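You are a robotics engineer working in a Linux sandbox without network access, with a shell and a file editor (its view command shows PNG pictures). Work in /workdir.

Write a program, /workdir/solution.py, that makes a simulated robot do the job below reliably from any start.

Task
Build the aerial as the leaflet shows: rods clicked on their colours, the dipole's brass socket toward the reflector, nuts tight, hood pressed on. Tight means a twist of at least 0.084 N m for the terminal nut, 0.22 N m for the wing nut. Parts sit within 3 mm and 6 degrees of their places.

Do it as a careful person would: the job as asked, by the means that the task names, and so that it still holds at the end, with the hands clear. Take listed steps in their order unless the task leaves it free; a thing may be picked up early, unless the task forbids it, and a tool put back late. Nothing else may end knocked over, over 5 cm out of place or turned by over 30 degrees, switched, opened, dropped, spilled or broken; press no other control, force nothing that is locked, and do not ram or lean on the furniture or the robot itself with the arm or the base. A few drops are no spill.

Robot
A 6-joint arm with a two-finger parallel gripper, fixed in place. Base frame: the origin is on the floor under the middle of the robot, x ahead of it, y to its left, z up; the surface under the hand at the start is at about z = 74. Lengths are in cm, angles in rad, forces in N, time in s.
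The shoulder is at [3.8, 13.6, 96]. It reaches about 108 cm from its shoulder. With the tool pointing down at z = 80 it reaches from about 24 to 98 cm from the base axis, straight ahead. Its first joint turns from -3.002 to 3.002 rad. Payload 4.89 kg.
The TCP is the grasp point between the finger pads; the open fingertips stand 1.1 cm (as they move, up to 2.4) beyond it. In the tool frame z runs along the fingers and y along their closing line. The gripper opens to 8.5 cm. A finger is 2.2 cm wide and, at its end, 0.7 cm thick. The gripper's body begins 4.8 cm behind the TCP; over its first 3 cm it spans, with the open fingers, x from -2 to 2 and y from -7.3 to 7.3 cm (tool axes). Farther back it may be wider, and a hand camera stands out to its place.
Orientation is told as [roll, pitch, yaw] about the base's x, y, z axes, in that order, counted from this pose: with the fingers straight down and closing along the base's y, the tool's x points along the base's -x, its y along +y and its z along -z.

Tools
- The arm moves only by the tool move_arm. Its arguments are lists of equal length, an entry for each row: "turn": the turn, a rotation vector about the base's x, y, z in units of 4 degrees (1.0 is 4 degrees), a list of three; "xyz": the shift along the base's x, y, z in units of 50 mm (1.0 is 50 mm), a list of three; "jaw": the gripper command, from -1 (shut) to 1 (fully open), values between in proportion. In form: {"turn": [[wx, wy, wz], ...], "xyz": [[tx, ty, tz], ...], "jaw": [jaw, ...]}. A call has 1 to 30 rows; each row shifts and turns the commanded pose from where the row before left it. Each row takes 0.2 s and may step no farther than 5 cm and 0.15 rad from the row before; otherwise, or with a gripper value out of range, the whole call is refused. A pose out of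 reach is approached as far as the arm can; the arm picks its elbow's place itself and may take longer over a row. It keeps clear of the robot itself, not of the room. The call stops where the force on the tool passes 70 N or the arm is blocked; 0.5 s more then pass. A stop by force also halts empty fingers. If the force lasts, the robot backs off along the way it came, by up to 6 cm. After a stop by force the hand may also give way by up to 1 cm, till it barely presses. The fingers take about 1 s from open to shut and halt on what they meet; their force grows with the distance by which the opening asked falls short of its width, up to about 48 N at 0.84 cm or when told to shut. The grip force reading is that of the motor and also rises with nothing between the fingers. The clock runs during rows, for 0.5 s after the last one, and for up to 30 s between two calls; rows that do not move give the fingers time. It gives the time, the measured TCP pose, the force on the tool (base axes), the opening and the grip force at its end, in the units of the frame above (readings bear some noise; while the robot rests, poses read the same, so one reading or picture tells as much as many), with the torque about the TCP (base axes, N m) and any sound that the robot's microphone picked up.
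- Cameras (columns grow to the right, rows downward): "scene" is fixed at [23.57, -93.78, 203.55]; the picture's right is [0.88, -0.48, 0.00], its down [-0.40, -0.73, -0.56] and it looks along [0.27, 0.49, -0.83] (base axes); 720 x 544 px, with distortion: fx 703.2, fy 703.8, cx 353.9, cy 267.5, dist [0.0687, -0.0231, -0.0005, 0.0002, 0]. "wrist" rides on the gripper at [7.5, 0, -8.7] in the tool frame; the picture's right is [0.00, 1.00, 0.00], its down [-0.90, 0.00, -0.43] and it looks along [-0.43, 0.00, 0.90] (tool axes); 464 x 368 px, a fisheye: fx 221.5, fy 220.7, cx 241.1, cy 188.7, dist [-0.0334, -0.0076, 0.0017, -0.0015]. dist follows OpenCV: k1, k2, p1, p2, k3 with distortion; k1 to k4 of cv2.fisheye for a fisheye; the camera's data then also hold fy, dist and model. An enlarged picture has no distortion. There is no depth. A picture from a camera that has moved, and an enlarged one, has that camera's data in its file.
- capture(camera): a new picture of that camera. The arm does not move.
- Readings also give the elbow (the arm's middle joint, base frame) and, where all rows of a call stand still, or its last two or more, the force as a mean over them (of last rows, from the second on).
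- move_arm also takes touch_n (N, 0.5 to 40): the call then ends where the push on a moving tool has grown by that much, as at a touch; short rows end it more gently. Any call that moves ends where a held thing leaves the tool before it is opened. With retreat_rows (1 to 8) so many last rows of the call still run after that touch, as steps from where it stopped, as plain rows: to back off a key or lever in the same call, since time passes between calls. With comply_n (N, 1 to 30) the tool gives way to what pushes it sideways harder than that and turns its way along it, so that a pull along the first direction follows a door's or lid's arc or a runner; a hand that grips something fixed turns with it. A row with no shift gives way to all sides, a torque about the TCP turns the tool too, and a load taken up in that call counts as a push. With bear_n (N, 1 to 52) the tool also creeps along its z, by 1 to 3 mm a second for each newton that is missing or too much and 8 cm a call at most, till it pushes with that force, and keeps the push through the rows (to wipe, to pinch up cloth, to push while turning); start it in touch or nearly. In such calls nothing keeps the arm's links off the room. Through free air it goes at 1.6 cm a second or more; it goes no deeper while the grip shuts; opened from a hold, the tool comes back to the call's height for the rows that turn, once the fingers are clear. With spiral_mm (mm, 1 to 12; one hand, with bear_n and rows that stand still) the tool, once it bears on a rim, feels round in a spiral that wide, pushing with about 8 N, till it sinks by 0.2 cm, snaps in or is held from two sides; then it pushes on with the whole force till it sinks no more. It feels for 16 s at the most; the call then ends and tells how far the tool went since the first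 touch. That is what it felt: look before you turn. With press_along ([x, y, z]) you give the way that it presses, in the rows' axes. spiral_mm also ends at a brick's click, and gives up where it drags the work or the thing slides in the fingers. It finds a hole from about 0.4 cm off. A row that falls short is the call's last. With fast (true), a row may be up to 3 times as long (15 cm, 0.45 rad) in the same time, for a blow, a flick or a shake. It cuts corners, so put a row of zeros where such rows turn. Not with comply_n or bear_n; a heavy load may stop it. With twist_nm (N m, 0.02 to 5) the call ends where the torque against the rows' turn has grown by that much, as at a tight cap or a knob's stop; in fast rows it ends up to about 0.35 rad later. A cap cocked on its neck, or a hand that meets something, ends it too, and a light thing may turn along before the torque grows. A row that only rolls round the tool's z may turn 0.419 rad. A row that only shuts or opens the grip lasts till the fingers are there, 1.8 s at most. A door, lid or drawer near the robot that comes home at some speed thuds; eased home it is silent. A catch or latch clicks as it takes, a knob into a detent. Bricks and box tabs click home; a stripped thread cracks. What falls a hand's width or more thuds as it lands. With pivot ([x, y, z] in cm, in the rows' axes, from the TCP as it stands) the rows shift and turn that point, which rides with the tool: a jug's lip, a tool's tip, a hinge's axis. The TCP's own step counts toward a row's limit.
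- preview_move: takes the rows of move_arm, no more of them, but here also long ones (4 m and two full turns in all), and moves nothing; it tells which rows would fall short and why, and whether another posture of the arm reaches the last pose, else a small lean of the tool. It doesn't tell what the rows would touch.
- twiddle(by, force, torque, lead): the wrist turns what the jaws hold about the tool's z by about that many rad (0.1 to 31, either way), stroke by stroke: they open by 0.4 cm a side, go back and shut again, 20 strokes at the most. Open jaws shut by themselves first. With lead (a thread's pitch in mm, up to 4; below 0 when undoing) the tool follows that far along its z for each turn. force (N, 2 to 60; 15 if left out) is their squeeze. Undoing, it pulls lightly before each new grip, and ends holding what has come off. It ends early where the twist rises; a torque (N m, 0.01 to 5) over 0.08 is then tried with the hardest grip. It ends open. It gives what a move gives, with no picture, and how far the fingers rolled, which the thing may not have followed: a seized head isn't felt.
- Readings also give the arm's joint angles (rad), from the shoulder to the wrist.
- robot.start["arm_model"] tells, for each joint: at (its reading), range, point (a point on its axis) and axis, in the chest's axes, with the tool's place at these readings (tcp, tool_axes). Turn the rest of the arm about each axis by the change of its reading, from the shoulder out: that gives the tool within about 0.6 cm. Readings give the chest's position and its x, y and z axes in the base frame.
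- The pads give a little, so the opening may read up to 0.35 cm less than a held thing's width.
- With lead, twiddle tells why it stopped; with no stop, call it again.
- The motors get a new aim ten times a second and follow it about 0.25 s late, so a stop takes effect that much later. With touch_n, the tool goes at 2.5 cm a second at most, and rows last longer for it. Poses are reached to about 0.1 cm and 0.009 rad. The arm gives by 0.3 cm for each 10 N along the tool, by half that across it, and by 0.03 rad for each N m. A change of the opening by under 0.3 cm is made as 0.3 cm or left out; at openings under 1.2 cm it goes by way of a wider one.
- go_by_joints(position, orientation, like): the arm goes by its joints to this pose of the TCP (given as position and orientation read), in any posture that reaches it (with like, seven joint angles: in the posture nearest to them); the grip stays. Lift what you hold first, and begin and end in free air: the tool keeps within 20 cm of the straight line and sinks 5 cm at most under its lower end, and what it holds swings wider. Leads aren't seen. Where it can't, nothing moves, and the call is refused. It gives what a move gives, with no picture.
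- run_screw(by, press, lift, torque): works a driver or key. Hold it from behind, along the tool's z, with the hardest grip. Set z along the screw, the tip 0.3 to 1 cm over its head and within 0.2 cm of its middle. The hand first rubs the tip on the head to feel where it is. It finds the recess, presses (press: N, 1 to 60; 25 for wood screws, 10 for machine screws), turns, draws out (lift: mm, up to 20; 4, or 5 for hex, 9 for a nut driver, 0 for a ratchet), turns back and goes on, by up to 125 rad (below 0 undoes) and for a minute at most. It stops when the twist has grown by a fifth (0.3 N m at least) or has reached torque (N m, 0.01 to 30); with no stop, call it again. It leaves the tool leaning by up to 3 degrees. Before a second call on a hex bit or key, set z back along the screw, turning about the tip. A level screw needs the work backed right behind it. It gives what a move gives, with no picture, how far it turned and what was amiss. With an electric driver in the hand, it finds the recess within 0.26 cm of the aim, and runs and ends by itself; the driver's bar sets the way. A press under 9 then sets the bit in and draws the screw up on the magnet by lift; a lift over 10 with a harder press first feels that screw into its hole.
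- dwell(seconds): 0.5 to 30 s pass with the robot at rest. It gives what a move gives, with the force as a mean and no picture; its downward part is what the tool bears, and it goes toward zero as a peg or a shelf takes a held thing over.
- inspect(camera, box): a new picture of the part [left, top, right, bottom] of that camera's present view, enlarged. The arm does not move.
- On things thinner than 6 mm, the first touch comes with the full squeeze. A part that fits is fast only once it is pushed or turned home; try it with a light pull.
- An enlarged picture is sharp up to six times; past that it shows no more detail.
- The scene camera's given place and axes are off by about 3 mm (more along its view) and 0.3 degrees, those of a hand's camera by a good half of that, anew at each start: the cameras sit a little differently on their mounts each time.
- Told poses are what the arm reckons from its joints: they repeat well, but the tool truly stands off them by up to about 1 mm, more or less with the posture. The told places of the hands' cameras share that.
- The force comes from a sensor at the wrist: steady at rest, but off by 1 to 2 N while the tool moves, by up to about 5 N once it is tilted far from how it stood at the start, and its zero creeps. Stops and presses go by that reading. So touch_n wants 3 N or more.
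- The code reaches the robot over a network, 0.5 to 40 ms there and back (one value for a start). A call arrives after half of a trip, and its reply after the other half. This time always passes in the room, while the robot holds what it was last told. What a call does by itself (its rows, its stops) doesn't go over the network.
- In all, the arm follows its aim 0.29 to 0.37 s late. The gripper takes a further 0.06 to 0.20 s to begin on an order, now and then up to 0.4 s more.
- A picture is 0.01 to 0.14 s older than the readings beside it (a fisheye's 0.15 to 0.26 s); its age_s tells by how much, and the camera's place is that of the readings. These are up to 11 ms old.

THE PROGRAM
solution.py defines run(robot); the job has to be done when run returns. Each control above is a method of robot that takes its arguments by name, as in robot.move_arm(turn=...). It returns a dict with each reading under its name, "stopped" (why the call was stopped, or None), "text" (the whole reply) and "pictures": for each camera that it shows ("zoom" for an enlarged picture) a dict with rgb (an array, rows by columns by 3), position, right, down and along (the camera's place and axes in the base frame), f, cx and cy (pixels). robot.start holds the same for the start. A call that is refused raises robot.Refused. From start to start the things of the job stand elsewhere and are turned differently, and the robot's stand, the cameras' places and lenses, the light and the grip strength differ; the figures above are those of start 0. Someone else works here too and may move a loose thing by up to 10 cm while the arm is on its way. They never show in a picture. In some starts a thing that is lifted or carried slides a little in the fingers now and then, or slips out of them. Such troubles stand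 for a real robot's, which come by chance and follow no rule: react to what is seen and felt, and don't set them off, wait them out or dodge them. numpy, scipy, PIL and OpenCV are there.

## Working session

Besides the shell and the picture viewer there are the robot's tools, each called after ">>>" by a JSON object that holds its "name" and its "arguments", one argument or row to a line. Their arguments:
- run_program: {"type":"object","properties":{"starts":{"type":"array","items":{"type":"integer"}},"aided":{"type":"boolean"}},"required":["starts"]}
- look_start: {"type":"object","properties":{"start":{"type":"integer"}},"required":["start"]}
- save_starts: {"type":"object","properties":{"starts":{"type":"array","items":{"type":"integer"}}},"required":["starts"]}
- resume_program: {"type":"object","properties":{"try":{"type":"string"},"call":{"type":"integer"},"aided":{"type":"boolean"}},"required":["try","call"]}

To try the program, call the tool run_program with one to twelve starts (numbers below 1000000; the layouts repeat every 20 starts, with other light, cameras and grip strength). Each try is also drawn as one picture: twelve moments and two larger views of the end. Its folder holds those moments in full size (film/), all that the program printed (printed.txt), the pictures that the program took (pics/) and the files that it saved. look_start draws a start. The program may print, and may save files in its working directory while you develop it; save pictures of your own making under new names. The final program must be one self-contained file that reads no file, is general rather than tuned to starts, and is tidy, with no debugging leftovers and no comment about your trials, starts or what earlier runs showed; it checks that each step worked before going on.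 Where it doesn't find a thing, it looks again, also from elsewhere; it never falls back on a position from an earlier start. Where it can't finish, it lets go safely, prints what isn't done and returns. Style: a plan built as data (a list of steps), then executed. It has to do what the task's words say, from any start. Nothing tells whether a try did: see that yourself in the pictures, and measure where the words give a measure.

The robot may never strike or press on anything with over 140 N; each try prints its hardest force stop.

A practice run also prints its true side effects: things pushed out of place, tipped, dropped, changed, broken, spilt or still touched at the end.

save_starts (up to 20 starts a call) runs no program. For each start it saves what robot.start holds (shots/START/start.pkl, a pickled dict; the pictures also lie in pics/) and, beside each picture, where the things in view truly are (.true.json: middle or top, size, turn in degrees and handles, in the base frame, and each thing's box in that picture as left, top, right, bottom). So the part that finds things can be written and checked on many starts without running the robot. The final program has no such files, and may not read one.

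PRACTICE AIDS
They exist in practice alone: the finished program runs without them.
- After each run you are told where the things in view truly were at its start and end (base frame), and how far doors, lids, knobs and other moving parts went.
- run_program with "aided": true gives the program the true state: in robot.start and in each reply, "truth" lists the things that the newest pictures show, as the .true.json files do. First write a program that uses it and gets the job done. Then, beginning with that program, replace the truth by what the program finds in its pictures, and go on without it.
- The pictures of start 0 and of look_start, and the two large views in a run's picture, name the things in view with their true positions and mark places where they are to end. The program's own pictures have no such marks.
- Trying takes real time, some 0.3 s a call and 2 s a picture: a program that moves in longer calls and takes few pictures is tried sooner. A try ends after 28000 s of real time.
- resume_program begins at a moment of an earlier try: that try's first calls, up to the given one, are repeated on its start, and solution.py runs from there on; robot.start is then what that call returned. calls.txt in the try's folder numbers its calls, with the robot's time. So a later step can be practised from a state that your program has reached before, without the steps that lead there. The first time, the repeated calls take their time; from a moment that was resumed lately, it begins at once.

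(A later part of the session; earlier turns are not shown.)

>>> {"name": "run_program", "arguments": {
  "starts": [1036,1037,1038,1039,1040,1041]
}}

```text
start 1036: the program ran to its end; ended at 296 s after 224 calls; force stops 0; side effects: none; picture: runs/082_start1036/film.png
truly, at the start (base frame, cm): 
truly, at the end (base frame, cm): 
  94 SETBACK the fingers did not close on the yellow rod as they should op [3.55, 1.68, 3.55, 3.55]
make_room, reflector: the fingers did not close on the yellow rod as they should
 213 SETBACK there is no free way op [1.88, 1.88, 1.88, 8.53]
lay_on, reflector: there is no free way
 214 SETBACK there is no free way op [1.88, 1.88, 8.53, 8.53]
lay_on, reflector: there is no free way
 215 SETBACK there is no free way op [1.88, 8.53, 8.53, 8.53]
lay_on, reflector: there is no free way
 216 SETBACK there is no free way op [8.53, 8.53, 8.53, 8.53]
lay_on, reflector: there is no free way
 217 SETBACK there is no free way op [8.53, 8.53, 8.53, 8.53]
lay_on, reflector: there is no free way
 218 SETBACK there is no free way op [8.53, 8.53, 8.53, 8.53]
lay_on, reflector: there is no free way
 219 SETBACK there is no free way op [8.53, 8.53, 8.53, 8.53]
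lay_on, reflector: there is no free way
 220 SETBACK there is no free way op [8.53, 8.53, 8.53, 8.53]
lay_on, reflector: there is no free way
 221 SETBACK there is no free way op [8.53, 8.53, 8.53, 8.53]
lay_on, reflector: there is no free way
 222 SETBACK there is no free way op [8.53, 8.53, 8.53, 8.53]
lay_on, reflector: there is no free way
 223 SETBACK there is no free way op [8.53, 8.53, 8.53, 8.53]
lay_on, reflector: there is no free way
 224 SETBACK there is no free way op [8.53, 8.53, 8.53, 8.53]
lay_on, reflector: there is no free way
 224 FAILED lay_on reflector

start 1037: the program ran to its end; ended at 1220 s after 818 calls; force stops 0; side effects: none; picture: runs/082_start1037/film.png
truly, at the start (base frame, cm): reflector bar middle [40.9, -5.1, 75.0], turned -22.0 degrees; balun board middle [57.5, -58.1, 74.6], turned -38.0 degrees; wing nut middle [38.5, -23.0, 74.7], turned -119.0 degrees; folded dipole middle [44.9, -38.7, 77.3], turned -87.0 degrees; terminal nut middle [39.8, -54.0, 74.6], turned -166.0 degrees; terminal nut middle [59.6, -37.7, 74.6], turned -4.0 degrees; weather hood middle [65.1, -29.2, 75.4], turned 69.0 degrees; director rod middle [60.1, 2.6, 75.0], turned 59.0 degrees; director rod middle [35.0, 47.7, 75.0], turned 77.0 degrees; director rod middle [41.6, 22.5, 75.0], turned 163.0 degrees; director rod middle [57.8, 24.7, 75.0], turned -20.0 degrees; director rod middle [55.0, 39.8, 75.0], turned 1.0 degrees; leaflet middle [83.8, -5.9, 87.3], turned -83.0 degrees; short batten middle [44.8, -36.4, 75.2], turned -87.0 degrees
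truly, at the end (base frame, cm): reflector bar middle [51.3, 12.7, 79.8], turned 90.0 degrees; wing nut middle [51.3, 12.8, 81.7], turned -113.0 degrees; folded dipole middle [51.3, 5.5, 81.0], turned -90.0 degrees; weather hood middle [51.3, 5.0, 83.1], turned 90.0 degrees; director rod middle [51.3, -1.5, 80.3], turned 90.0 degrees; director rod middle [51.3, -7.0, 80.3], turned -90.0 degrees; director rod middle [51.3, -12.5, 80.3], turned -90.0 degrees; director rod middle [51.3, -18.0, 80.3], turned 90.0 degrees; director rod middle [51.3, -23.5, 80.3], turned 90.0 degrees; short batten middle [44.8, -36.4, 75.2], turned -87.0 degrees; narrow board middle [48.3, -46.8, 74.4], turned -90.0 degrees; leaflet middle [83.8, -5.9, 87.3], turned -83.0 degrees
 818 BUILT

start 1038: the program ran to its end; ended at 1298 s after 867 calls; force stops 0; side effects: none; picture: runs/082_start1038/film.png
truly, at the start (base frame, cm): 
truly, at the end (base frame, cm): reflector bar middle [56.3, 2.8, 79.8], turned -90.0 degrees; wing nut middle [56.3, 2.8, 81.7], turned -123.0 degrees; folded dipole middle [56.3, -4.5, 81.0], turned -90.0 degrees; weather hood middle [56.3, -5.0, 83.1], turned 90.0 degrees; director rod middle [56.3, -11.5, 80.3], turned 90.0 degrees; director rod middle [56.3, -17.0, 80.3], turned -90.0 degrees; director rod middle [56.3, -22.5, 80.3], turned 90.0 degrees; director rod middle [56.3, -28.0, 80.3], turned 90.0 degrees; director rod middle [56.3, -33.5, 80.3], turned -90.0 degrees; short batten middle [49.8, -46.2, 75.2], turned -80.0 degrees; narrow board middle [53.3, -56.8, 74.4], turned -90.0 degrees; leaflet middle [87.6, -15.7, 87.3], turned -78.0 degrees
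 867 BUILT

start 1039: the program ran to its end; ended at 1276 s after 868 calls; force stops 1, the hardest at 84 N; side effects: none; picture: runs/082_start1039/film.png
truly, at the start (base frame, cm): reflector bar middle [44.9, -39.1, 76.2], turned -87.0 degrees; balun board middle [38.0, -19.3, 74.6], turned 88.0 degrees; wing nut middle [61.2, -61.7, 75.5], turned 115.0 degrees; folded dipole middle [42.3, -62.5, 76.1], turned -30.0 degrees; terminal nut middle [46.9, -16.8, 74.6], turned 144.0 degrees; terminal nut middle [62.9, -27.1, 74.6], turned -2.0 degrees; weather hood middle [70.8, -52.5, 75.9], turned 108.0 degrees; director rod middle [68.5, 19.0, 75.0], turned 9.0 degrees; director rod middle [57.6, 40.3, 75.0], turned 63.0 degrees; director rod middle [59.0, 11.5, 75.0], turned -96.0 degrees; director rod middle [45.3, -5.0, 75.0], turned -137.0 degrees; director rod middle [63.2, -5.4, 75.0], turned 1.0 degrees; short batten middle [45.1, -43.1, 75.2], turned -87.0 degrees; narrow board middle [61.8, -60.3, 74.4], turned -66.0 degrees
truly, at the end (base frame, cm): reflector bar middle [56.3, 2.7, 79.8], turned -92.0 degrees; wing nut middle [56.3, 2.8, 81.7], turned 78.0 degrees; folded dipole middle [56.3, -4.5, 81.0], turned -90.0 degrees; weather hood middle [56.3, -5.0, 83.1], turned 90.0 degrees; director rod middle [56.3, -11.5, 80.3], turned 90.0 degrees; director rod middle [56.3, -17.0, 80.3], turned -90.0 degrees; director rod middle [56.3, -22.5, 80.3], turned 90.0 degrees; director rod middle [56.3, -28.0, 80.3], turned 89.0 degrees; director rod middle [56.3, -33.5, 80.3], turned 90.0 degrees; short batten middle [45.1, -43.1, 75.2], turned -87.0 degrees; narrow board middle [61.8, -60.3, 74.4], turned -66.0 degrees; leaflet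 middle [83.6, -13.4, 87.3], turned -74.0 degrees
 330 SETBACK the first nut has moved op [None, 2.36, 2.36, None]
screw_on, first nut: the first nut has moved
 723 SETBACK the arm was stopped on its way op [4.09, 4.09, 8.51, 8.51]
click_on, yellow rod: the arm was stopped on its way
 868 BUILT

start 1040: the program ran to its end; ended at 1628 s after 1081 calls; force stops 0; side effects: none; picture: runs/082_start1040/film.png
truly, at the start (base frame, cm): reflector bar middle [51.2, -50.9, 75.0], turned -173.0 degrees; balun board middle [73.3, -10.9, 74.6], turned -63.0 degrees; wing nut middle [55.7, -36.3, 74.7], turned 161.0 degrees; folded dipole middle [53.4, -20.0, 76.1], turned -129.0 degrees; terminal nut middle [80.7, -59.1, 74.6], turned -151.0 degrees; terminal nut middle [70.7, -29.0, 74.6], turned -158.0 degrees; weather hood middle [66.8, -51.0, 76.1], turned 162.0 degrees; director rod middle [73.0, 49.0, 75.0], turned 93.0 degrees; director rod middle [77.2, 43.6, 75.0], turned 49.0 degrees; director rod middle [73.6, 6.1, 75.0], turned 92.0 degrees; director rod middle [62.3, 30.6, 75.0], turned 163.0 degrees; director rod middle [53.7, 5.4, 75.0], turned 56.0 degrees; long batten middle [71.2, 31.7, 75.2], turned -82.0 degrees
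truly, at the end (base frame, cm): reflector bar middle [66.3, 12.7, 79.8], turned -90.0 degrees; folded dipole middle [66.3, 5.5, 81.0], turned -90.0 degrees; weather hood middle [66.3, 5.0, 83.1], turned -90.0 degrees; director rod middle [66.3, -1.5, 80.3], turned 90.0 degrees; director rod middle [66.3, -7.0, 80.3], turned 90.0 degrees; director rod middle [66.3, -12.5, 80.3], turned -90.0 degrees; director rod middle [66.3, -18.0, 80.3], turned 90.0 degrees; director rod middle [66.3, -23.5, 80.3], turned 91.0 degrees; short batten middle [62.8, -35.0, 75.2], turned -90.0 degrees; narrow board middle [64.2, -47.2, 74.4], turned -93.0 degrees; leaflet middle [96.2, -9.2, 87.3], turned -80.0 degrees
 117 SETBACK the blue rod slipped out of the fingers op [2.56, 2.56, 1.63, 1.63]
make_room, reflector: the blue rod slipped out of the fingers
 425 SETBACK the second nut slipped out of the fingers op [1.28, 1.28, 0.35, 0.35]
screw_on, second nut: the second nut slipped out of the fingers
 524 SETBACK there is no way to grip the second nut op [None, 8.48, None, None]
screw_on, second nut: there is no way to grip the second nut
1081 BUILT

start 1041: the program ran to its end; ended at 1426 s after 975 calls; force stops 0; side effects: none; picture: runs/082_start1041/film.png
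truly, at the start (base frame, cm): reflector bar middle [56.2, 22.6, 75.0], turned 34.0 degrees; balun board middle [41.8, 13.5, 74.6], turned 137.0 degrees; wing nut middle [82.6, -4.4, 74.7], turned -1.0 degrees; folded dipole middle [83.2, 12.7, 76.1], turned -136.0 degrees; terminal nut middle [38.7, 8.8, 74.6], turned -73.0 degrees; terminal nut middle [58.8, -1.4, 74.6], turned 3.0 degrees; weather hood middle [66.3, -17.2, 75.9], turned -45.0 degrees; director rod middle [32.4, 52.3, 75.0], turned 99.0 degrees; director rod middle [7.3, 65.4, 75.0], turned 107.0 degrees; director rod middle [36.4, 18.6, 75.0], turned 152.0 degrees; director rod middle [4.6, 53.9, 75.0], turned -142.0 degrees; director rod middle [24.7, 32.4, 75.0], turned -71.0 degrees; leaflet middle [66.8, 51.1, 87.3], turned -41.0 degrees
truly, at the end (base frame, cm): reflector bar middle [30.8, 41.7, 79.8], turned 135.0 degrees; wing nut middle [30.8, 41.8, 81.7], turned 129.0 degrees; folded dipole middle [35.9, 36.6, 81.0], turned -45.0 degrees; weather hood middle [36.3, 36.3, 83.1], turned -45.0 degrees; director rod middle [40.9, 31.7, 80.3], turned 135.0 degrees; director rod middle [44.8, 27.8, 80.3], turned -45.0 degrees; director rod middle [48.6, 23.9, 80.3], turned 135.0 degrees; director rod middle [52.5, 20.0, 80.3], turned -45.0 degrees; director rod middle [56.4, 16.1, 80.3], turned 135.0 degrees; short batten middle [62.1, 5.5, 75.2], turned -45.0 degrees; narrow board middle [73.4, -3.5, 74.4], turned -46.0 degrees; leaflet middle [66.8, 51.1, 87.3], turned -41.0 degrees
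 121 SETBACK the reflector slipped out of the fingers op [None, 1.8, 1.8, 0.88]
lay_on, reflector: the reflector slipped out of the fingers
 295 SETBACK the yellow rod slipped out of the fingers op [2.56, 1.57, 1.57, 1.57]
make_room, dipole: the yellow rod slipped out of the fingers
 369 SETBACK the first nut slipped out of the fingers op [1.21, 1.21, 0.29, 0.29]
screw_on, first nut: the first nut slipped out of the fingers
 638 SETBACK the yellow rod slipped out of the fingers op [2.56, 2.56, 1.64, 1.64]
make_room, red rod: the yellow rod slipped out of the fingers
 790 SETBACK the yellow rod slipped out of the fingers op [3.01, 3.01, 2.09, 2.09]
click_on, yellow rod: the yellow rod slipped out of the fingers
 975 BUILT
```

```bash
cd /workdir; cut -c1-210 runs/082_start1036/log.txt | sed -n 1,60p
```

```text
  21 identify missing []
  60 study wing nut True [6.6 -64.4 74.7] tilt 89 lift 0.00 
  69 study first nut True [32.5 -56.4 74.6] tilt 90 lift 0.00 
  78 study second nut True [3.5 -68.6 74.6] tilt 90 lift 0.00 
  78 === done True find jig t 99.3 cpu 33
  87 study yellow rod True [65.5 -42.0 75.4] tilt 74 lift 0.03 
  87 pick yellow rod w2.52 lean 24/49 hold [0.95 0.00 2.31] out [-0.0 0.0 3.0] to [65.7 -10.5 75.2] tilt 0
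  94 SETBACK the fingers did not close on the yellow rod as they should op [3.55, 1.68, 3.55, 3.55]
 103 study yellow rod False [71.8 -47.6 75.1] tilt 85 lift 0.00 
 112 study yellow rod True [71.9 -47.6 75.0] tilt 89 lift 0.00 
 112 pick yellow rod w2.52 lean 0/0 hold [1.03 0.00 1.65] out [0.0 0.0 3.0] to [63.8 -12.9 75.0] tilt 89
 118   gripped 2.55
 120   in_hand yellow rod near [0.00 -0.02 -0.00][-0.0 0.0 0.0] 0.40 far [0.13 -0.03 -0.11][-0.0 -3.6 -0.0] 0.34 
 122     move_arm {'touch_n': 3} 8 p [64.31 -13.40 76.65] F [0.3 -0.5 0.1] M [0.05 0.02 0.02] op 2.55 stopped in row 8: touch 
 134 study blue rod True [52.2 -31.8 75.0] tilt 89 lift 0.00 
 134 pick blue rod w2.52 lean 44/45 hold [1.10 0.00 2.35] out [0.0 0.0 3.0] to [38.1 -38.1 75.2] tilt 0
 140   gripped 2.55
 142   in_hand blue rod near [-0.07 -0.00 -0.00][0.0 0.1 -0.0] 0.56 far [0.01 -0.00 -0.12][0.0 1.4 -0.0] 0.60 
 144     move_arm {'touch_n': 3} 8 p [39.88 -39.90 76.47] F [-1.6 0.1 -0.4] M [-0.03 -0.04 -0.06] op 2.55 stopped in row 8: touch 
 147 === done True make_room reflector t 184.4 cpu 43
 156 study reflector True [46.1 -66.2 75.0] tilt 179 lift -0.01 
 156 pick reflector w2.52 lean 0/0 hold [0.00 0.00 2.64] out [0.0 0.0 3.0] to [35.7 -82.4 74.8] tilt 180
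 162   gripped 2.55
 164   in_hand reflector near [-0.07 -0.03 -0.00][-0.0 -0.0 0.0] 0.64 far [-0.07 0.03 0.01][-0.0 -1.4 0.0] 0.70 
 166     move_arm {'touch_n': 3} 8 p [35.84 -82.36 77.64] F [0.3 -0.2 1.2] M [-0.20 -0.03 0.04] op 2.55  
 177 study reflector True [35.7 -82.2 75.0] tilt 179 lift 0.00 
 177 pick reflector w2.52 lean 50/40 hold [-0.87 0.00 2.77] out [-0.0 -0.0 3.0] to [40.1 -78.3 74.9] tilt 89
 183   gripped 2.55
 185   in_hand reflector near [0.03 -0.00 0.00][0.0 0.0 -0.0] 0.59 far [0.04 -0.01 0.09][-0.0 4.7 0.0] 0.59 
 187     move_arm {'touch_n': 3} 8 p [38.12 -76.37 76.53] F [-0.3 -1.0 2.6] M [0.31 0.07 0.04] op 2.55 stopped in row 8: touch 
 199 study reflector True [39.8 -78.1 74.9] tilt 89 lift -0.00 
 199 pick reflector w0.80 lean 0/62 hold [3.37 -0.60 1.99] out [-0.0 0.0 3.0] to [35.8 -78.1 75.5] tilt 27
 205   gripped 0.8
 207   in_hand reflector near [-0.02 -0.08 -0.00][-0.0 0.0 0.0] 0.42 far [-0.00 -0.06 -0.08][0.0 -5.9 0.0] 0.54 
 209     move_arm {'touch_n': 3} 8 p [35.18 -81.76 76.74] F [-3.0 -4.7 6.6] M [0.16 0.31 0.54] op 0.8  
 213     move_arm {'touch_n': 10} 4 p [32.22 -82.55 87.33] F [-2.9 -4.8 4.8] M [0.15 0.31 0.54] op 8.53  
 213 SETBACK there is no free way op [1.88, 1.88, 1.88, 8.53]
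 214     move_arm {'touch_n': 10} 1 p [32.22 -82.55 87.29] F [-3.2 -4.7 4.6] M [0.16 0.28 0.53] op 8.53  
 214 SETBACK there is no free way op [1.88, 1.88, 8.53, 8.53]
 215     move_arm {'touch_n': 10} 1 p [32.22 -82.55 87.30] F [-3.0 -4.8 4.5] M [0.16 0.28 0.54] op 8.53  
 215 SETBACK there is no free way op [1.88, 8.53, 8.53, 8.53]
 216     move_arm {'touch_n': 10} 1 p [32.22 -82.55 87.30] F [-3.0 -4.7 4.6] M [0.14 0.28 0.51] op 8.53  
 216 SETBACK there is no free way op [8.53, 8.53, 8.53, 8.53]
 217     move_arm {'touch_n': 10} 1 p [32.22 -82.55 87.30] F [-3.0 -4.7 4.9] M [0.13 0.31 0.51] op 8.53  
 217 SETBACK there is no free way op [8.53, 8.53, 8.53, 8.53]
 218     move_arm {'touch_n': 10} 1 p [32.22 -82.55 87.30] F [-3.1 -4.8 4.6] M [0.16 0.27 0.52] op 8.53  
 218 SETBACK there is no free way op [8.53, 8.53, 8.53, 8.53]
 219     move_arm {'touch_n': 10} 1 p [32.22 -82.55 87.30] F [-3.1 -4.8 4.5] M [0.16 0.26 0.53] op 8.53  
 219 SETBACK there is no free way op [8.53, 8.53, 8.53, 8.53]
 220     move_arm {'touch_n': 10} 1 p [32.22 -82.55 87.30] F [-3.1 -4.7 4.8] M [0.13 0.29 0.52] op 8.53  
 220 SETBACK there is no free way op [8.53, 8.53, 8.53, 8.53]
 221     move_arm {'touch_n': 10} 1 p [32.22 -82.55 87.30] F [-2.9 -4.5 4.8] M [0.13 0.30 0.51] op 8.53  
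 221 SETBACK there is no free way op [8.53, 8.53, 8.53, 8.53]
 222     move_arm {'touch_n': 10} 1 p [32.22 -82.55 87.29] F [-3.0 -4.5 4.5] M [0.13 0.26 0.50] op 8.53  
 222 SETBACK there is no free way op [8.53, 8.53, 8.53, 8.53]
 223     move_arm {'touch_n': 10} 1 p [32.22 -82.55 87.30] F [-3.3 -4.7 4.7] M [0.14 0.28 0.50] op 8.53  
 223 SETBACK there is no free way op [8.53, 8.53, 8.53, 8.53]
 224     move_arm {'touch_n': 10} 1 p [32.22 -82.55 87.30] F [-3.1 -4.7 4.5] M [0.15 0.27 0.52] op 8.53  
 224 SETBACK there is no free way op [8.53, 8.53, 8.53, 8.53]
 224 === done False lay_on reflector t 296.4 cpu 57
```

```bash
cd /workdir && cat src/40_motion.py
```

```text
# ---------------------------------------------------------------- kinematics and free paths

class Linkage:
    """The arm's links, measured from the arm model of the start."""

    def __init__(self, start):
        model = start["arm_model"]
        points, axes = np.array(model["point"]) + start["chest position"], np.array(model["axis"])
        side = axes[1]
        self.base = points[0]
        self.upper, self.fore = (np.linalg.norm(np.cross(points[i] - points[j], side)) for i, j in ((3, 1), (4, 3)))
        self.offsets = (points[[1, 3, 5]] - self.base) @ side
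        self.wrist = abs((points[6] - points[4]) @ axes[5])
        self.hand = (np.array(model["tcp"]) - model["point"][5]) @ axes[6]
        self.limits = np.array(model["range"])[[0, 1, 3, 4, 5, 6]]

    def solve(self, T):
        """For tool poses: joint angles, how far they keep from their limits, and the places of shoulder, elbow and wrists."""
        z = T[..., :3, 2]
        centre = T[..., :3, 3] - self.hand * z
        d = centre - self.base
        q1 = np.arctan2(d[..., 1], d[..., 0]) - np.arcsin(np.clip(self.offsets[2] / np.hypot(d[..., 0], d[..., 1]), -1, 1))
        out = np.stack([np.cos(q1), np.sin(q1), 0 * q1], -1)
        side = np.cross(Z, out)
        link = unit(np.cross(z, side))
        inner = centre - self.wrist * link
        r, h = np.sum((inner - self.base) * out, -1), inner[..., 2] - self.base[2]
        bend = np.arccos(np.clip((r * r + h * h - self.upper ** 2 - self.fore ** 2) / (2 * self.upper * self.fore), -1, 1))
        q2 = np.arctan2(r, h) - np.arctan2(self.fore * np.sin(bend), self.upper + self.fore * np.cos(bend))
        dip = np.arctan2(-link[..., 2], np.sum(link * out, -1))
        x = T[..., :3, 0]
        q = np.stack([q1, q2, bend, q2 + bend - dip, np.arccos(np.clip(np.sum(z * side, -1), -1, 1)),
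                      np.arctan2(-np.sum(x * np.cross(z, link), -1), -np.sum(x * link, -1))], -1)
        slack = np.minimum(np.minimum(q - self.limits[:, 0], self.limits[:, 1] - q).min(-1), np.sin(q[..., 4]) - 0.18)
        elbow = self.base + self.upper * (np.sin(q2)[..., None] * out + np.cos(q2)[..., None] * Z)
        places = [self.base + self.offsets[0] * side, elbow + self.offsets[0] * side, elbow + self.offsets[1] * side,
                  inner + (self.offsets[1] - self.offsets[2]) * side, inner, centre]
        return q, np.minimum(slack, (r - 8) / 24), np.stack(places, -2)

    def sweep(self, A, B):
        """Poses from A to B that swing round the base, with the last joint going the way that its range allows."""
        ends = np.array([A, B])
        q = self.solve(ends)[0]
        d = ends[:, :3, 3] - self.base
        keys = np.c_[np.arctan2(d[:, 1], d[:, 0]), np.hypot(d[:, 0], d[:, 1]), d[:, 2],
                     q[:, 0], q[:, 1] + q[:, 2] - q[:, 3], q[:, 4:]]
        change = np.abs(keys[1] - keys[0])
        n = int(np.ceil(max(np.linalg.norm(change[:3] * [keys[:, 1].max(), 1, 1]) / 4.2,
                            np.linalg.norm([keys[1, 3] - keys[0, 3] - keys[1, 6] + keys[0, 6], *change[4:6]]) / 0.125, 1)))
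        azimuth, radius, height, q1, dip, q5, q6 = np.linspace(keys[0], keys[1], n + 1).T[..., None]
        axes = rot(q1 * Z) @ rot(dip * Y) @ rot((np.pi / 2 - q5) * X) @ TOOL_DOWN @ rot(q6 * Z)
        path = pose(self.base + np.c_[radius * np.cos(azimuth), radius * np.sin(azimuth), height], axes)
        path[-1] = B
        return path[1:]

    def straightened(self, T):
        """T with the hand swung about the wrist into the plane of the arm."""
        q, _, places = self.solve(T)
        return turned(T, (q[4] - np.pi / 2) * unit(places[5] - places[4]), places[5])

    def drawn_in(self, T):
        inward = (self.base - T[:3, 3]) * [1, 1, 0]
        return shifted(T, unit(inward) * max(np.linalg.norm(inward) - 45, 0))

    def balls(self, places):
        """Centres of balls of radius ARM_RADIUS that cover the links."""
        link = unit(places[..., 5, :] - places[..., 4, :])
        joins = [(1, 2, 0.0), (1, 2, 1.0), (0, 1, 0.6), (4, 5, 0.0), (4, 5, 0.5), (4, 5, 1.0), (3, 4, -0.15), (3, 4, 0.5)]
        joins += [(2, 3, share) for share in np.linspace(0.15, 1, 8)]
        centres = [places[..., a, :] * (1 - share) + places[..., b, :] * share for a, b, share in joins]
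        return np.stack(centres + [places[..., 4, :] - 2 * link], -2)

    def own_gap(self, tools, balls):
        """The least gap of the hand to the links, and of both to the plate that the arm stands on and the mast beside it."""
        hand = carry(tools, [CAMERA, (0, 0, 0), (0, 5, -6), (0, -5, -6), (0, 0, -13)])
        apart = np.linalg.norm(balls[..., None, :, :] - hand[..., None, :], axis=-1) - ARM_RADIUS
        apart[..., 1:, 3:8] = apart[..., 1:, -1] = np.inf
        beyond = np.abs(np.concatenate([balls[..., 3:, :], hand], -2)) - [18, 18, self.base[2] - 16]
        plate = np.linalg.norm(np.maximum(beyond, 0), axis=-1).min(-1) - ARM_RADIUS - 1.5
        column = np.linalg.norm((hand - self.base)[..., :2], axis=-1).min(-1) - 20
        mast = (np.linalg.norm(balls[..., :2] - MAST, axis=-1) - np.interp(balls[..., 2], (133, 137), (8.3, 11))).min(-1)
        links = np.minimum(apart[..., 0, :].min(-1) - 2.9, apart[..., 1:, :].min((-1, -2)) - 4.7)
        return np.minimum.reduce([2.5 * links, 2.5 * mast, plate, column])


ARM_RADIUS = 5.6
CAMERA = (8.2, 0, -10.15)
MAST = (-8.0, -19.0)


def hand_balls(opening):
    """Rows of place and radius, in the tool's frame, of points and balls that cover the hand."""
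    tip, y = fingertip(opening), opening / 2
    knee = np.array([5.5 + 0.13 * y, -6.3 - 0.55 * y])
    side = [(x, y + dy, tip - dz, 0) for x in np.linspace(-1.1, 1.1, 5) for dy in (0, 0.7) for dz in (0, 0.5, 1, 1.6, 2.3, 3, 3.8)]
    side += [(x, y + 0.9, tip - dz, 0.4) for x in both(0.4) for dz in (1.05, 1.8, 2.6, 3.4)]
    side += [(x, y + dy, tip - dz, 0.75) for x in both(0.7) for dy, dz in ((0.8, 4.5), (1.7, 4.7), (2.5, 5.1))]
    side += [(x, *p, 0.85) for x in both(0.6) for p in np.linspace((y + 2.5, tip - 5.1), knee, 5)[1:]]
    side += [(x, *p, 0.8) for x in both(1.2) for p in np.linspace((y + 0.8, tip - 4.5), (1.3, -7.7), 5)[1:]]
    side += [(0, 2.3, -8.3, 2.0), (0, 1.2, -6.8, 2.0), (-4.2, 1.2, -9.2, 1.35), (-4.2, 1.2, -11.2, 1.35)]
    middle = [(0, 0, z, 4.2) for z in (-13.5, -17, -20.5)] + [(*(2.9 * n[:2]), -10.8, 1.0) for n in ring(1, 9, 12)]
    middle += [(*CAMERA, 2.15), (5.3, 0, -11.4, 1.0)]
    return np.concatenate([side, np.array(side) * [1, -1, 1, 1], middle])


class Thing:
    """A thing on the bench: its kind, its pose (None while unknown) and whether it is built in."""

    def __init__(self, name, kind=None):
        self.name, self.kind = name, kind or name
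        self.shape = SHAPES[self.kind]
        self.pose, self.built = None, False
        self.missed = []

    def guesses(self):
        return [] if self.pose is None else [self.pose]

    def lose(self):
        """Notes that the thing is not to be found where it was thought to be."""
        self.missed.append(self.middle())
        self.pose = None

    def possible(self, places):
        """Which places are not among those where a close look found nothing."""
        return np.all([np.linalg.norm(places - miss, axis=-1) > 3 for miss in self.missed] + [np.ones(len(places))], 0)

    def middle(self):
        return at(self.pose, self.shape.middle)

    def distance(self, points, within, T=None):
        """Distances of points from the thing, cut off at within."""
        local = carry(inv(self.pose if T is None else T), points)
        within = np.broadcast_to(np.asarray(within, float), len(local))
        near = np.flatnonzero(np.maximum.reduce([*np.maximum(self.shape.low - local, local - self.shape.high).T]) < within)
        result = within.copy()
        for first in range(0, len(near), 4000):
            some = near[first:first + 4000]
            result[some] = np.minimum(self.shape.distances(local[some]).min(0), within[some])
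        return result


Load = namedtuple("Load", "thing hold")


class Room:
    """The things on the bench, the room that they leave for the arm, and the tool poses at which it has been stuck."""

    FAR = 3.0

    def __init__(self, linkage, things):
        self.linkage, self.things = linkage, things
        self.bench, self.shunned = Thing("bench"), []

    def others(self, *skip):
        return [t for t in self.things.values() if t.pose is not None and t not in skip]

    def inland(self, points):
        """How far inside the bench's outline points lie."""
        return (BENCH_HALF - np.abs(carry(inv(self.bench.pose), points)[..., :2])).min(-1)

    def may_hold(self, thing, points):
        """Where a thing's middle may be: over the bench, clear of wall and leaflet, and high only if it is on the aerial."""
        leaflet, fit = self.things["leaflet"], self.inland(points) > -2
        fit &= carry(inv(self.bench.pose), points)[..., 1] < BENCH_HALF[1] - 4
        if leaflet.pose is not None:
            fit &= (np.abs(carry(inv(leaflet.pose), points)[..., :2]) > leaflet.shape.high[:2] + 1.0).any(-1)
        if thing.name in SEATS and self.things["jig"].pose is not None:
            fit &= (points[..., 2] < BENCH_Z + 5) | (self.off_site(points) < 0)
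        return fit

    def seat_of(self, part):
        return self.things["jig"].pose @ pose(SEATS[part.name])

    def off_site(self, points):
        """How far points lie outside the part of the bench that the finished aerial covers."""
        x, y, _ = np.moveaxis(carry(inv(self.things["jig"].pose), points), -1, 0)
        return np.maximum(np.abs(x - 10) - 21, np.abs(y) - (10.5 - 0.13 * x))

    def clearance(self, points, radii=0.0, skip=(), bench=True):
        """The least gap, for each set of balls, to the bench, the things on it and the walls round it."""
        flat = points.reshape(-1, 3)
        radii = np.broadcast_to(radii, points.shape[:-1]).ravel()
        gaps = np.minimum(flat[:, 2] - BENCH_Z - radii, self.FAR) if bench else np.full(len(flat), self.FAR)
        reach = radii.max() + self.FAR
        low, high = np.array([(column.min() - reach, column.max() + reach) for column in flat.T]).T
        for thing in self.others(*skip):
            corners = carry(thing.pose, thing.shape.hull)
            if (corners.min(0) < high).all() and (corners.max(0) > low).all():
                gaps = np.minimum(gaps, thing.distance(flat, radii + self.FAR) - radii)
        along, back, _ = carry(inv(self.bench.pose), flat).T
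        gaps = np.minimum(gaps, np.minimum(BENCH_HALF[0] + 5 - np.abs(along), BENCH_HALF[1] - back) - radii)
        return gaps.reshape(points.shape[:-1]).min(-1)

    def hand_gap(self, tools, opening, skip=(), bench=True):
        balls = hand_balls(opening)
        return self.clearance(carry(tools, balls[:, :3]), balls[:, 3], skip, bench)

    def arm_gap(self, tools):
        """The links' least gap to the room and to the robot itself; it shrinks, too, toward what is out of reach."""
        _, slack, places = self.linkage.solve(tools)
        balls = self.linkage.balls(places)
        gaps = [14 * slack - 0.3, self.linkage.own_gap(tools, balls), self.clearance(balls, ARM_RADIUS)]
        return np.minimum.reduce(gaps + [0.3 * stride(tools, T) for T in self.shunned])

    def gap(self, tools, opening, load=None):
        """The least gap of arm, hand and load at each tool pose."""
        skip = (load.thing,) if load else ()
        gaps = np.minimum(self.arm_gap(tools), self.hand_gap(tools, opening, skip))
        if load:
            gaps = np.minimum(gaps, self.clearance(carry(tools @ load.hold, load.thing.shape.outline), 0.0, skip))
        return gaps

    def passable(self, path, opening, load, margin):
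        """Whether a path keeps the margin; near its ends it may be as tight as they are."""
        fine = np.concatenate([path[:1]] + [line(a, b, 1.2, 0.1) for a, b in zip(path, path[1:])])
        slack = self.linkage.solve(fine)[1]
        if slack.min() < min(slack[0] - 0.01, 0.08):
            return False
        gaps = self.gap(fine, opening, load)
        level = shifted(fine, -fine[:, 2:3, 3] * Z)
        run = np.r_[0, np.cumsum(stride(level[1:], level[:-1]))]
        first, last = np.minimum(gaps[[0, -1]] - 0.15, 0.25)
        return bool((gaps >= np.minimum(margin, np.minimum(first + 0.3 * run, last + 0.3 * (run[-1] - run))))[1:].all())

    def raised(self, T, height, opening, load):
        """T lifted till hand and load are that high above the bench, and drawn in or out where the reach ends."""
        balls = hand_balls(opening)
        lowest = (carry(T, balls[:, :3])[:, 2] - balls[:, 3]).min()
        if load:
            lowest = min(lowest, carry(T @ load.hold, load.thing.shape.hull)[:, 2].min())
        inward = unit((self.linkage.base - T[:3, 3]) * [1, 1, 0])
        tries = shifted(T, max(BENCH_Z + height - lowest, 0) * Z + np.array([0, 2, -2, 4, -4, 7, -7, 11, 16, 22])[:, None] * inward)
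        return tries[np.argmax(np.minimum(self.arm_gap(tries), 2.1))]

    def roomier(self, T, opening, load):
        """The pose with most room that a short, straight and rising step from T leads to."""
        slopes = [0 * Z, *0.6 * ring(1, 9, 6), *2.5 * ring(1, 9, 12)]
        ends = shifted(T, np.array([0 * Z] + [length * unit(Z + d) for length in (5, 11) for d in slopes]))
        gaps = [self.gap(line(T, end, 1.0, 1), opening, load) for end in ends]
        return ends[np.argmax([4 * min(way.min(), gaps[0][0]) + way[-1] for way in gaps])]

    def route(self, A, B, opening, load=None, margin=2.0):
        """A free path from A to B, as low and direct as may be; None if there is none."""
        straight, inner = self.linkage.straightened, self.linkage.drawn_in
        for height, *detours in ((0,), (5,), (11,), (16,), (16, straight), (16, inner), (22, straight, inner), (30,), (30, inner)):
            stops = [self.raised(T, height, opening, load) for T in (A, B)]
            for i, detour in enumerate(detours):
                stops[i + 1:i + 1] = [self.raised(detour(T), height, opening, load) for T in stops[i:i + 2]]
            legs = [line(A, stops[0], 4.2, 1)] if gap(A, stops[0])[0] > 0.01 else []
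            legs += [self.linkage.sweep(a, b) for a, b in zip(stops, stops[1:])]
            legs += [line(stops[-1], B, 4.2, 1)] if gap(stops[-1], B)[0] > 0.01 else []
            path = np.concatenate([A[None]] + legs)
            if self.passable(path, opening, load, margin):
                return path[1:]
        return None
```

View /workdir/runs/082_start1036/film.png

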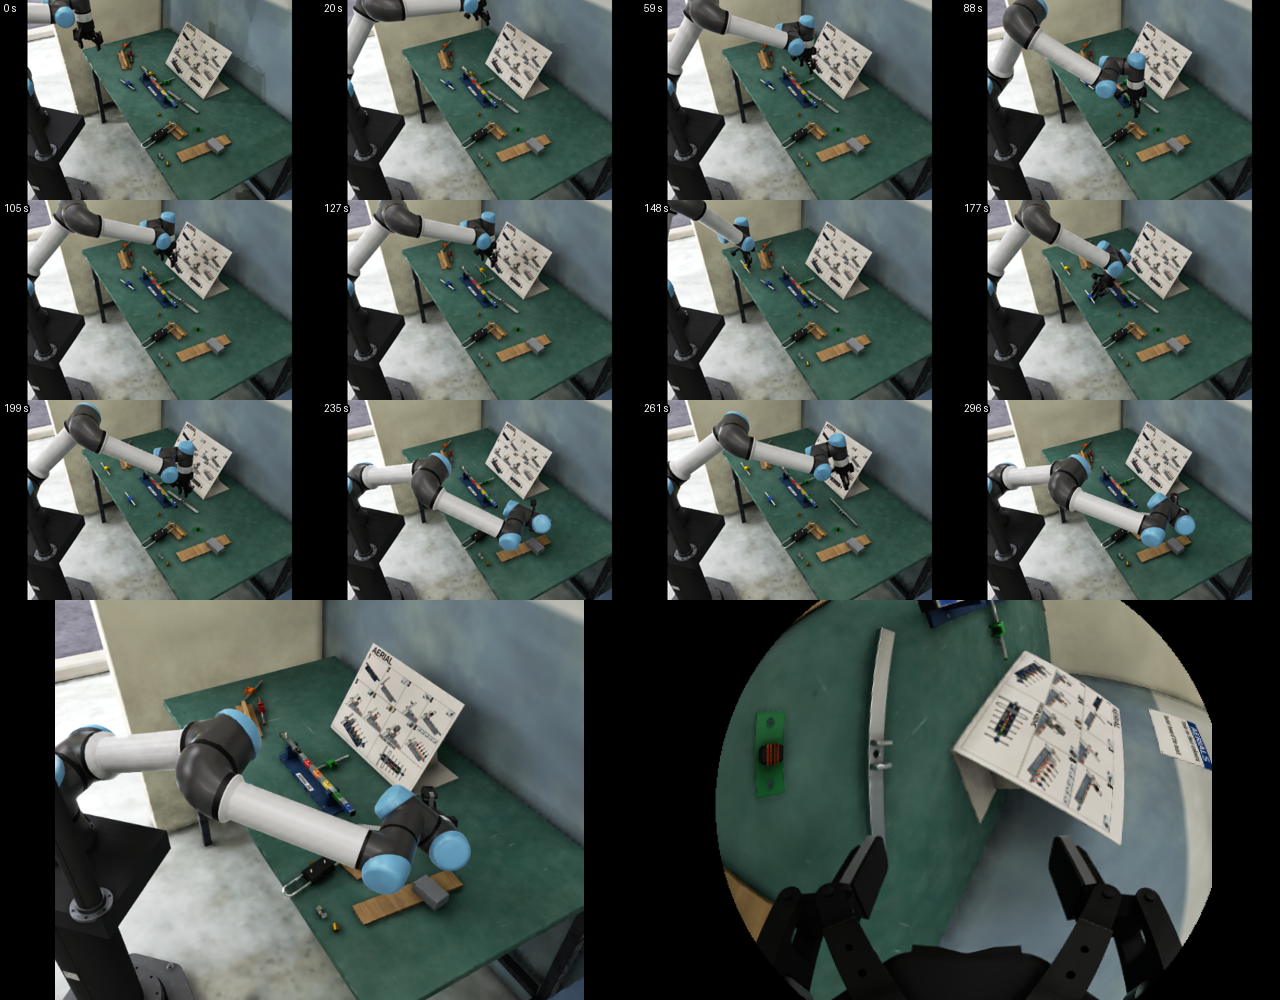

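```bash
cd /workdir && cat src/30_arm.py; sed -n 1,140p src/60_eyes.py
```

```text
# ---------------------------------------------------------------- the arm

FULL_OPENING = 8.53


def fingertip(opening):
    """How far the fingertips stand beyond the TCP at an opening."""
    return np.sqrt(5.715 ** 2 - (opening / 2 - 0.52) ** 2) - 3.275


class Setback(Exception):
    """Something did not go as planned; the step may be tried anew."""


class Arm:
    """Moves the tool and keeps track of its commanded pose (aim), its measured pose (tool) and its load."""

    def __init__(self, robot, room):
        self.robot, self.room = robot, room
        self.jaw, self.load, self.gripped, self.heard = 1.0, None, 0.0, ""
        self.note(robot.start)
        self.aim, self.trust = self.tool, 4

    def note(self, reply):
        self.reply = reply
        self.tool = pose(reply["position"], Rotation.from_euler("xyz", reply["orientation"]).as_matrix() @ TOOL_DOWN)
        self.opening = reply["opening"]
        self.force = np.array(reply["wrist_force"], float)
        self.torque = np.array(reply["moment"], float)
        self.heard += str(reply.get("heard", ""))

    def rows(self, poses):
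        before = np.concatenate([self.aim[None], poses[:-1]])
        turns = rotvec(poses[:, :3, :3] @ np.swapaxes(before[:, :3, :3], 1, 2))
        return dict(turn=(turns / np.radians(4)).tolist(), xyz=((poses - before)[:, :3, 3] / 5).tolist(),
                    jaw=[self.jaw] * len(poses))

    def move(self, *goals, step=4.5, swing=0.14, rest=0, loaded=False, **options):
        """Goes through the goals in straight lines; tells whether it got to the last."""
        poses = np.concatenate([line(a, b, step, swing) for a, b in zip((self.aim,) + goals, goals)]
                               + [goals[-1][None]] * rest)
        yields = "comply_n" in options or "bear_n" in options
        for first in range(0, len(poses), 30):
            part = poses[first:first + 30]
            self.note(self.robot.move_arm(**self.rows(part), **options))
            if "out of reach" in self.reply["text"]:
                self.back_off(np.concatenate([self.aim[None], part]))
                raise Setback("the arm does not reach there")
            if self.reply["stopped"]:
                self.halted(np.concatenate([self.aim[None], part]), yields)
                return False
            self.aim = part[-1]
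        if yields:
            self.aim, self.trust = self.tool, 0
        elif not loaded:
            self.reckon()
        return True

    def travel(self, goal):
        """Goes to a pose by a free way, and comes to rest there."""
        for _ in range(3):
            width = self.opening if self.load else max(self.opening, self.asked())
            paths = (self.room.route(self.aim, goal, width, self.load, margin) for margin in (2.0, 0.9))
            path = next((path for path in paths if path is not None), None)
            if path is None:
                self.move(self.room.roomier(self.aim, width, self.load), step=1.5, touch_n=10)
                raise Setback("there is no free way")
            arrived = self.move(*path, step=4.9, swing=0.149, rest=2)
            self.check_load()
            if arrived:
                return
            if not self.load:
                break
        raise Setback("the arm was stopped on its way")

    def check_load(self):
        """Makes sure that what was gripped is still between the fingers, and in the same way."""
        if self.load and (self.reply["stopped"] or self.opening < self.gripped - 0.2):
            self.dwell()
        if self.load and self.opening < self.gripped - 0.2:
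            thing, self.gripped = self.load.thing, self.opening
            if self.opening > self.asked() + 0.25:
                raise Setback("the %s has turned in the fingers" % thing.name)
            thing.pose = self.load = None
            raise Setback("the %s slipped out of the fingers" % thing.name)

    def asked(self):
        """The opening that the fingers have been told to take."""
        return (self.jaw + 1) * FULL_OPENING / 2

    def back_off(self, path):
        """Goes back a little along a path on which the arm has stuck, and shuns that pose from now on."""
        self.room.shunned.append(self.tool)
        self.aim, earlier = self.tool, path[max(stride(path, self.tool).argmin() - 2, 0)]
        self.note(self.robot.move_arm(**self.rows(np.concatenate([line(self.aim, earlier, 4.5, 0.14), earlier[None]]))))
        self.aim, self.trust = self.tool, 0

    def halted(self, path, yields):
        """After a stop the commanded pose lies on the path, as far along as the tool got."""
        fine = np.concatenate([path[:1]] + [line(a, b, 0.02, 0.004) for a, b in zip(path, path[1:])])
        off = np.linalg.norm((fine - self.tool)[:, :3] * [5, 5, 5, 1], axis=(1, 2))
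        on_path = not yields and off.min() < 0.25
        self.aim, self.trust = (fine[off.argmin()], min(self.trust, 3)) if on_path else (self.tool, 0)

    def reckon(self):
        """In free air the tool stands at its aim on average, so each arrival corrects the aim a little."""
        distance, angle = gap(self.aim, self.tool)
        self.trust = 0 if distance > 0.25 or angle > 0.03 else self.trust
        share = max(1 / (self.trust + 1), 0.12)
        turn = rot(share * rotvec(self.tool[:3, :3] @ self.aim[:3, :3].T))
        self.aim = pose((self.aim + share * (self.tool - self.aim))[:3, 3], turn @ self.aim[:3, :3])
        self.trust += 1

    def set_jaws(self, opening, rows=2):
        self.jaw = float(np.clip(2 * opening / FULL_OPENING - 1, -1, 1))
        self.move(self.aim, rest=rows - 1, loaded=True)
        return self.opening

    def spread(self):
        """Has the fingers open wide during the next move, after rising to where there is room for that."""
        lifts = shifted(self.aim, np.array([0, 2, 4, 7, 11])[:, None] * Z)
        roomy = np.argmax(self.room.hand_gap(lifts, FULL_OPENING) > 1.0) if self.jaw < 1 else 0
        if roomy:
            self.travel(lifts[roomy])
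        self.jaw = 1.0

    def dwell(self, seconds=0.5):
        self.note(self.robot.dwell(seconds=seconds))

    def roll(self, tool=None):
        """The reading of the arm's last joint, as it is or at a tool pose."""
        return self.room.linkage.solve(self.aim if tool is None else tool)[0][5]

    def roll_by(self, angle, swing=0.41, **options):
        """Turns the tool about its own z, which drives a nut in if the angle is above zero."""
        return self.move(*(self.aim @ pose(axes=rot(share * angle * Z)) for share in (0.5, 1)), swing=swing, **options)


# ---------------------------------------------------------------- looking

PLAN_AXIS = np.arange(-170.0, 171.0)
PLAN = np.stack([*np.meshgrid(PLAN_AXIS, PLAN_AXIS), np.full((len(PLAN_AXIS),) * 2, BENCH_Z)], -1)


def greenish(rgb):
    shades = np.log(rgb + 4.0)
    over_red, over_blue = shades[..., 1] - shades[..., 0], shades[..., 1] - shades[..., 2]
    return (over_red > 0.2) & (over_red < 0.75) & (over_blue > -0.03) & (over_red + 2 * over_blue > 0.38) & (rgb[..., 1] > 35)


def green_plan(picture):
    """A picture as a plan of the bench's level: 1 where it shows green, below 0 where it doesn't, 0 outside it."""
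    local = carry(inv(camera_of(picture)), PLAN)
    angle = np.arctan2(np.linalg.norm(local[..., :2], axis=-1), local[..., 2])[..., None]
    off = angle if picture.get("model") == "fisheye" else np.tan(np.minimum(angle, 1.0))
    off = off * (1 + np.polyval([*picture.get("dist", (0, 0))[1::-1], 0], off ** 2))
    pixels = np.where(angle < 1.15, unit(local[..., :2]) * off * picture["f"] + [picture["cx"], picture["cy"]], -9)
    green = greenish(cv2.GaussianBlur(picture["rgb"], (0, 0), 1.2)).astype(np.float32)
    return cv2.remap(1.4 * green - 0.4, pixels.astype(np.float32), None, cv2.INTER_LINEAR)


def bench_in(pictures):
    """The bench's pose, with y pointing away from the robot; None if too little of it shows."""
    plans = np.array([green_plan(picture) for picture in pictures])
    plan = np.where(plans.max(0) > 0, plans.max(0), plans.min(0))
    best, found = 0.35, None
    for axes in rot(np.radians(np.arange(-180.0, 0))[:, None] * Z):
        places = PLAN @ axes.T
        askew = cv2.remap(plan, (places[..., :2] - PLAN_AXIS[0]).astype(np.float32), None, cv2.INTER_LINEAR)
        cover = cv2.blur(askew, tuple(int(n) for n in 2 * BENCH_HALF), borderType=cv2.BORDER_CONSTANT)
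        if cover.max() > best:
            best, found = cover.max(), pose(places.reshape(-1, 3)[cover.argmax()], axes)
    if found is not None and inv(found)[1, 3] > 0:
        found = found @ pose(axes=rot(np.pi * Z))
    return found


SIGHTS = unit([(-0.09, 0.45, 1), (-0.58, 0, 1), (-0.09, -0.45, 1)])
AHEAD = unit([(-0.14, 0, 1)])
SURVEY_FLOOR = 102.5

# For each view round the jig: the place on the boom that it looks at, and how far along the boom and aside the camera stands.
SITE_VIEWS = [(-4, -18, 7), (-4, 0, 16), (1, 18, 7), (10, 0, 16), (25, 0, 16),
              (25, 0, -16), (10, 0, -16), (1, 18, -7), (-4, 0, -16), (-4, -18, -7)]

FOUND = 0.2
LEVEL = (0.5, 0.5, 0.005, 0.001, 0.001, 0.05)
FLUSH = (0.5, 0.5, 0.002, 0.001, 0.001, 0.1)
NUDGED = (0.1, 0.1, 0.005, 0.003, 0.003, 0.01)
PINCHED = (0.02, 0.05, 0.002, 0.0005, 0.002, 0.0005)
SIDEWAYS = (0.03, 0.3, 0.001, 0.0001, 0.0001, 0.0001)
SLID = (0.1, 0.05, 0.1, 0.0005, 0.05, 0.0005)
LOOSE = (0.3, 0.3, 0.3, 0.15, 0.15, 0.15)
LEADS = {"nut": knurl_lead, "hood": hollow_lead, "reflector": plain_lead}


class Eyes:
    """Finds things with the wrist camera and keeps their poses in the room up to date."""

    def __init__(self, robot, arm, room):
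        self.robot, self.arm, self.room = robot, arm, room
        self.lens = robot.start["pictures"]["wrist"]
        self.mount = inv(arm.tool) @ camera_of(self.lens)
        self.correction, self.gains = pose(), np.ones(3)
        self.dice = np.random.default_rng(1)

    def known(self, *skip):
        return [self.room.bench] + self.room.others(*skip)

    def view(self, target, radius):
        """An enlarged picture of what lies within a radius of the target."""
        local = at(inv(self.arm.tool @ self.mount), target)
        angle = np.arctan2(np.hypot(*local[:2]), local[2])
        angle *= 1 + np.polyval([*self.lens["dist"][::-1], 0], angle ** 2)
        half = np.clip(self.lens["f"] * np.arctan(radius / np.linalg.norm(local)), 39, 130)
        middle = np.array([self.lens["cx"], self.lens["cy"]]) + self.lens["f"] * angle * unit(local[:2])
        middle = np.clip(middle, half, np.array(self.lens["rgb"].shape[1::-1]) - half)
        reply = self.robot.inspect(camera="wrist", box=np.r_[middle - half, middle + half].tolist())
        view = View(reply["pictures"]["zoom"], self.arm.tool, self.arm.opening)
        view.adjust(self.correction, self.gains)
        return view

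    def stances(self, target, sights, yaws, tilts, distances, banks=(0,)):
        """Sets of tool poses, each set with one orientation, that have the target in these sights; and how awkward each is."""
        outward = target - self.room.linkage.base
        choices = itertools.product(yaws, np.radians(tilts), np.radians(banks), distances)
        yaw, tilt, bank, distance = np.array(list(choices)).T[..., None]
        azimuth = np.arctan2(outward[1], outward[0])
        axes = rot(azimuth * Z) @ rot(bank * X - tilt * Y) @ rot(yaw * Z) @ TOOL_DOWN
        places = target - (distance[..., None] * sights + self.mount[:3, 3]) @ np.swapaxes(axes, 1, 2)
        costs = 0.1 * np.abs(yaw - yaws[0]) + 0.4 * np.abs(tilt) + 2 * np.abs(bank) + 0.6 * np.log(distance)
        return pose(places, axes[:, None]), costs[:, 0]

    def find_bench(self):
        """Finds the bench in the first pictures, or else with the hand raised and turned; returns the pictures."""
        pictures = list(self.robot.start["pictures"].values())
        for yaw in (0.8, -1.6, 0.8):
            self.room.bench.pose = bench_in(pictures)
            if self.room.bench.pose is not None:
                return pictures
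            self.arm.move(pose((*self.arm.aim[:2, 3], 120), rot(yaw * Z) @ self.arm.aim[:3, :3]), rest=2)
            pictures += [self.robot.capture(camera=name)["pictures"][name] for name in ("scene", "wrist")]
        raise Setback("the bench is not to be seen")

    def look(self, target, radius, tools, costs, floor):
        """A list with the view from the cheapest tool pose that has room and keeps the hand above a floor; empty if none does."""
        balls = hand_balls(FULL_OPENING)
        high = (carry(tools, balls[:, :3])[..., 2] - balls[:, 3]).min(-1) > floor
        costs = np.where(high & (self.room.gap(tools, FULL_OPENING) > 2.5), costs, np.inf)
        if not np.isfinite(costs.min()):
            return []
        self.arm.travel(tools[costs.argmin()])
        return [self.view(target, radius)]

    def overview(self, yaw):
        """Views of the whole bench, taken from above everything on it."""
        targets = [(x, -18, 0) for x in np.linspace(-50, 50, 5)] + [(x, 14, 0) for x in np.linspace(50, -50, 5)]
        targets, views = carry(self.room.bench.pose, targets), []
        first = np.linalg.norm(targets - self.arm.aim[:3, 3], axis=1).argmin()
        self.arm.spread()
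        self.arm.travel(self.room.raised(self.arm.aim, SURVEY_FLOOR - BENCH_Z, FULL_OPENING, None))
        for target in np.roll(targets, -first, 0):
            tools, costs = self.stances(target, AHEAD, [yaw, 0.0], range(-20, 50, 10), (42, 48, 56))
            views += self.look(target, 26, tools[:, 0], costs, SURVEY_FLOOR)
        return views

    def site_views(self):
        """Close views of the jig from all round, which show what lies on it or under the aerial."""
        views = []
        self.arm.spread()
        for x, along, aside in SITE_VIEWS:
            target, eye = carry(self.room.things["jig"].pose, [(x, 0, 2), (x + along, aside, 28)])
            yaws, banks = np.radians([0, 60, -60, 120, -120]), (0, 20, -20, 35, -35)
            tools, costs = self.stances(target, AHEAD, yaws, range(-30, 50, 10), (31,), banks)
            costs += np.linalg.norm(at(tools[:, 0], self.mount[:3, 3]) - eye, axis=1) / 3
            views += self.look(target, 9, tools[:, 0], costs, BENCH_Z + 15)
        return views
```

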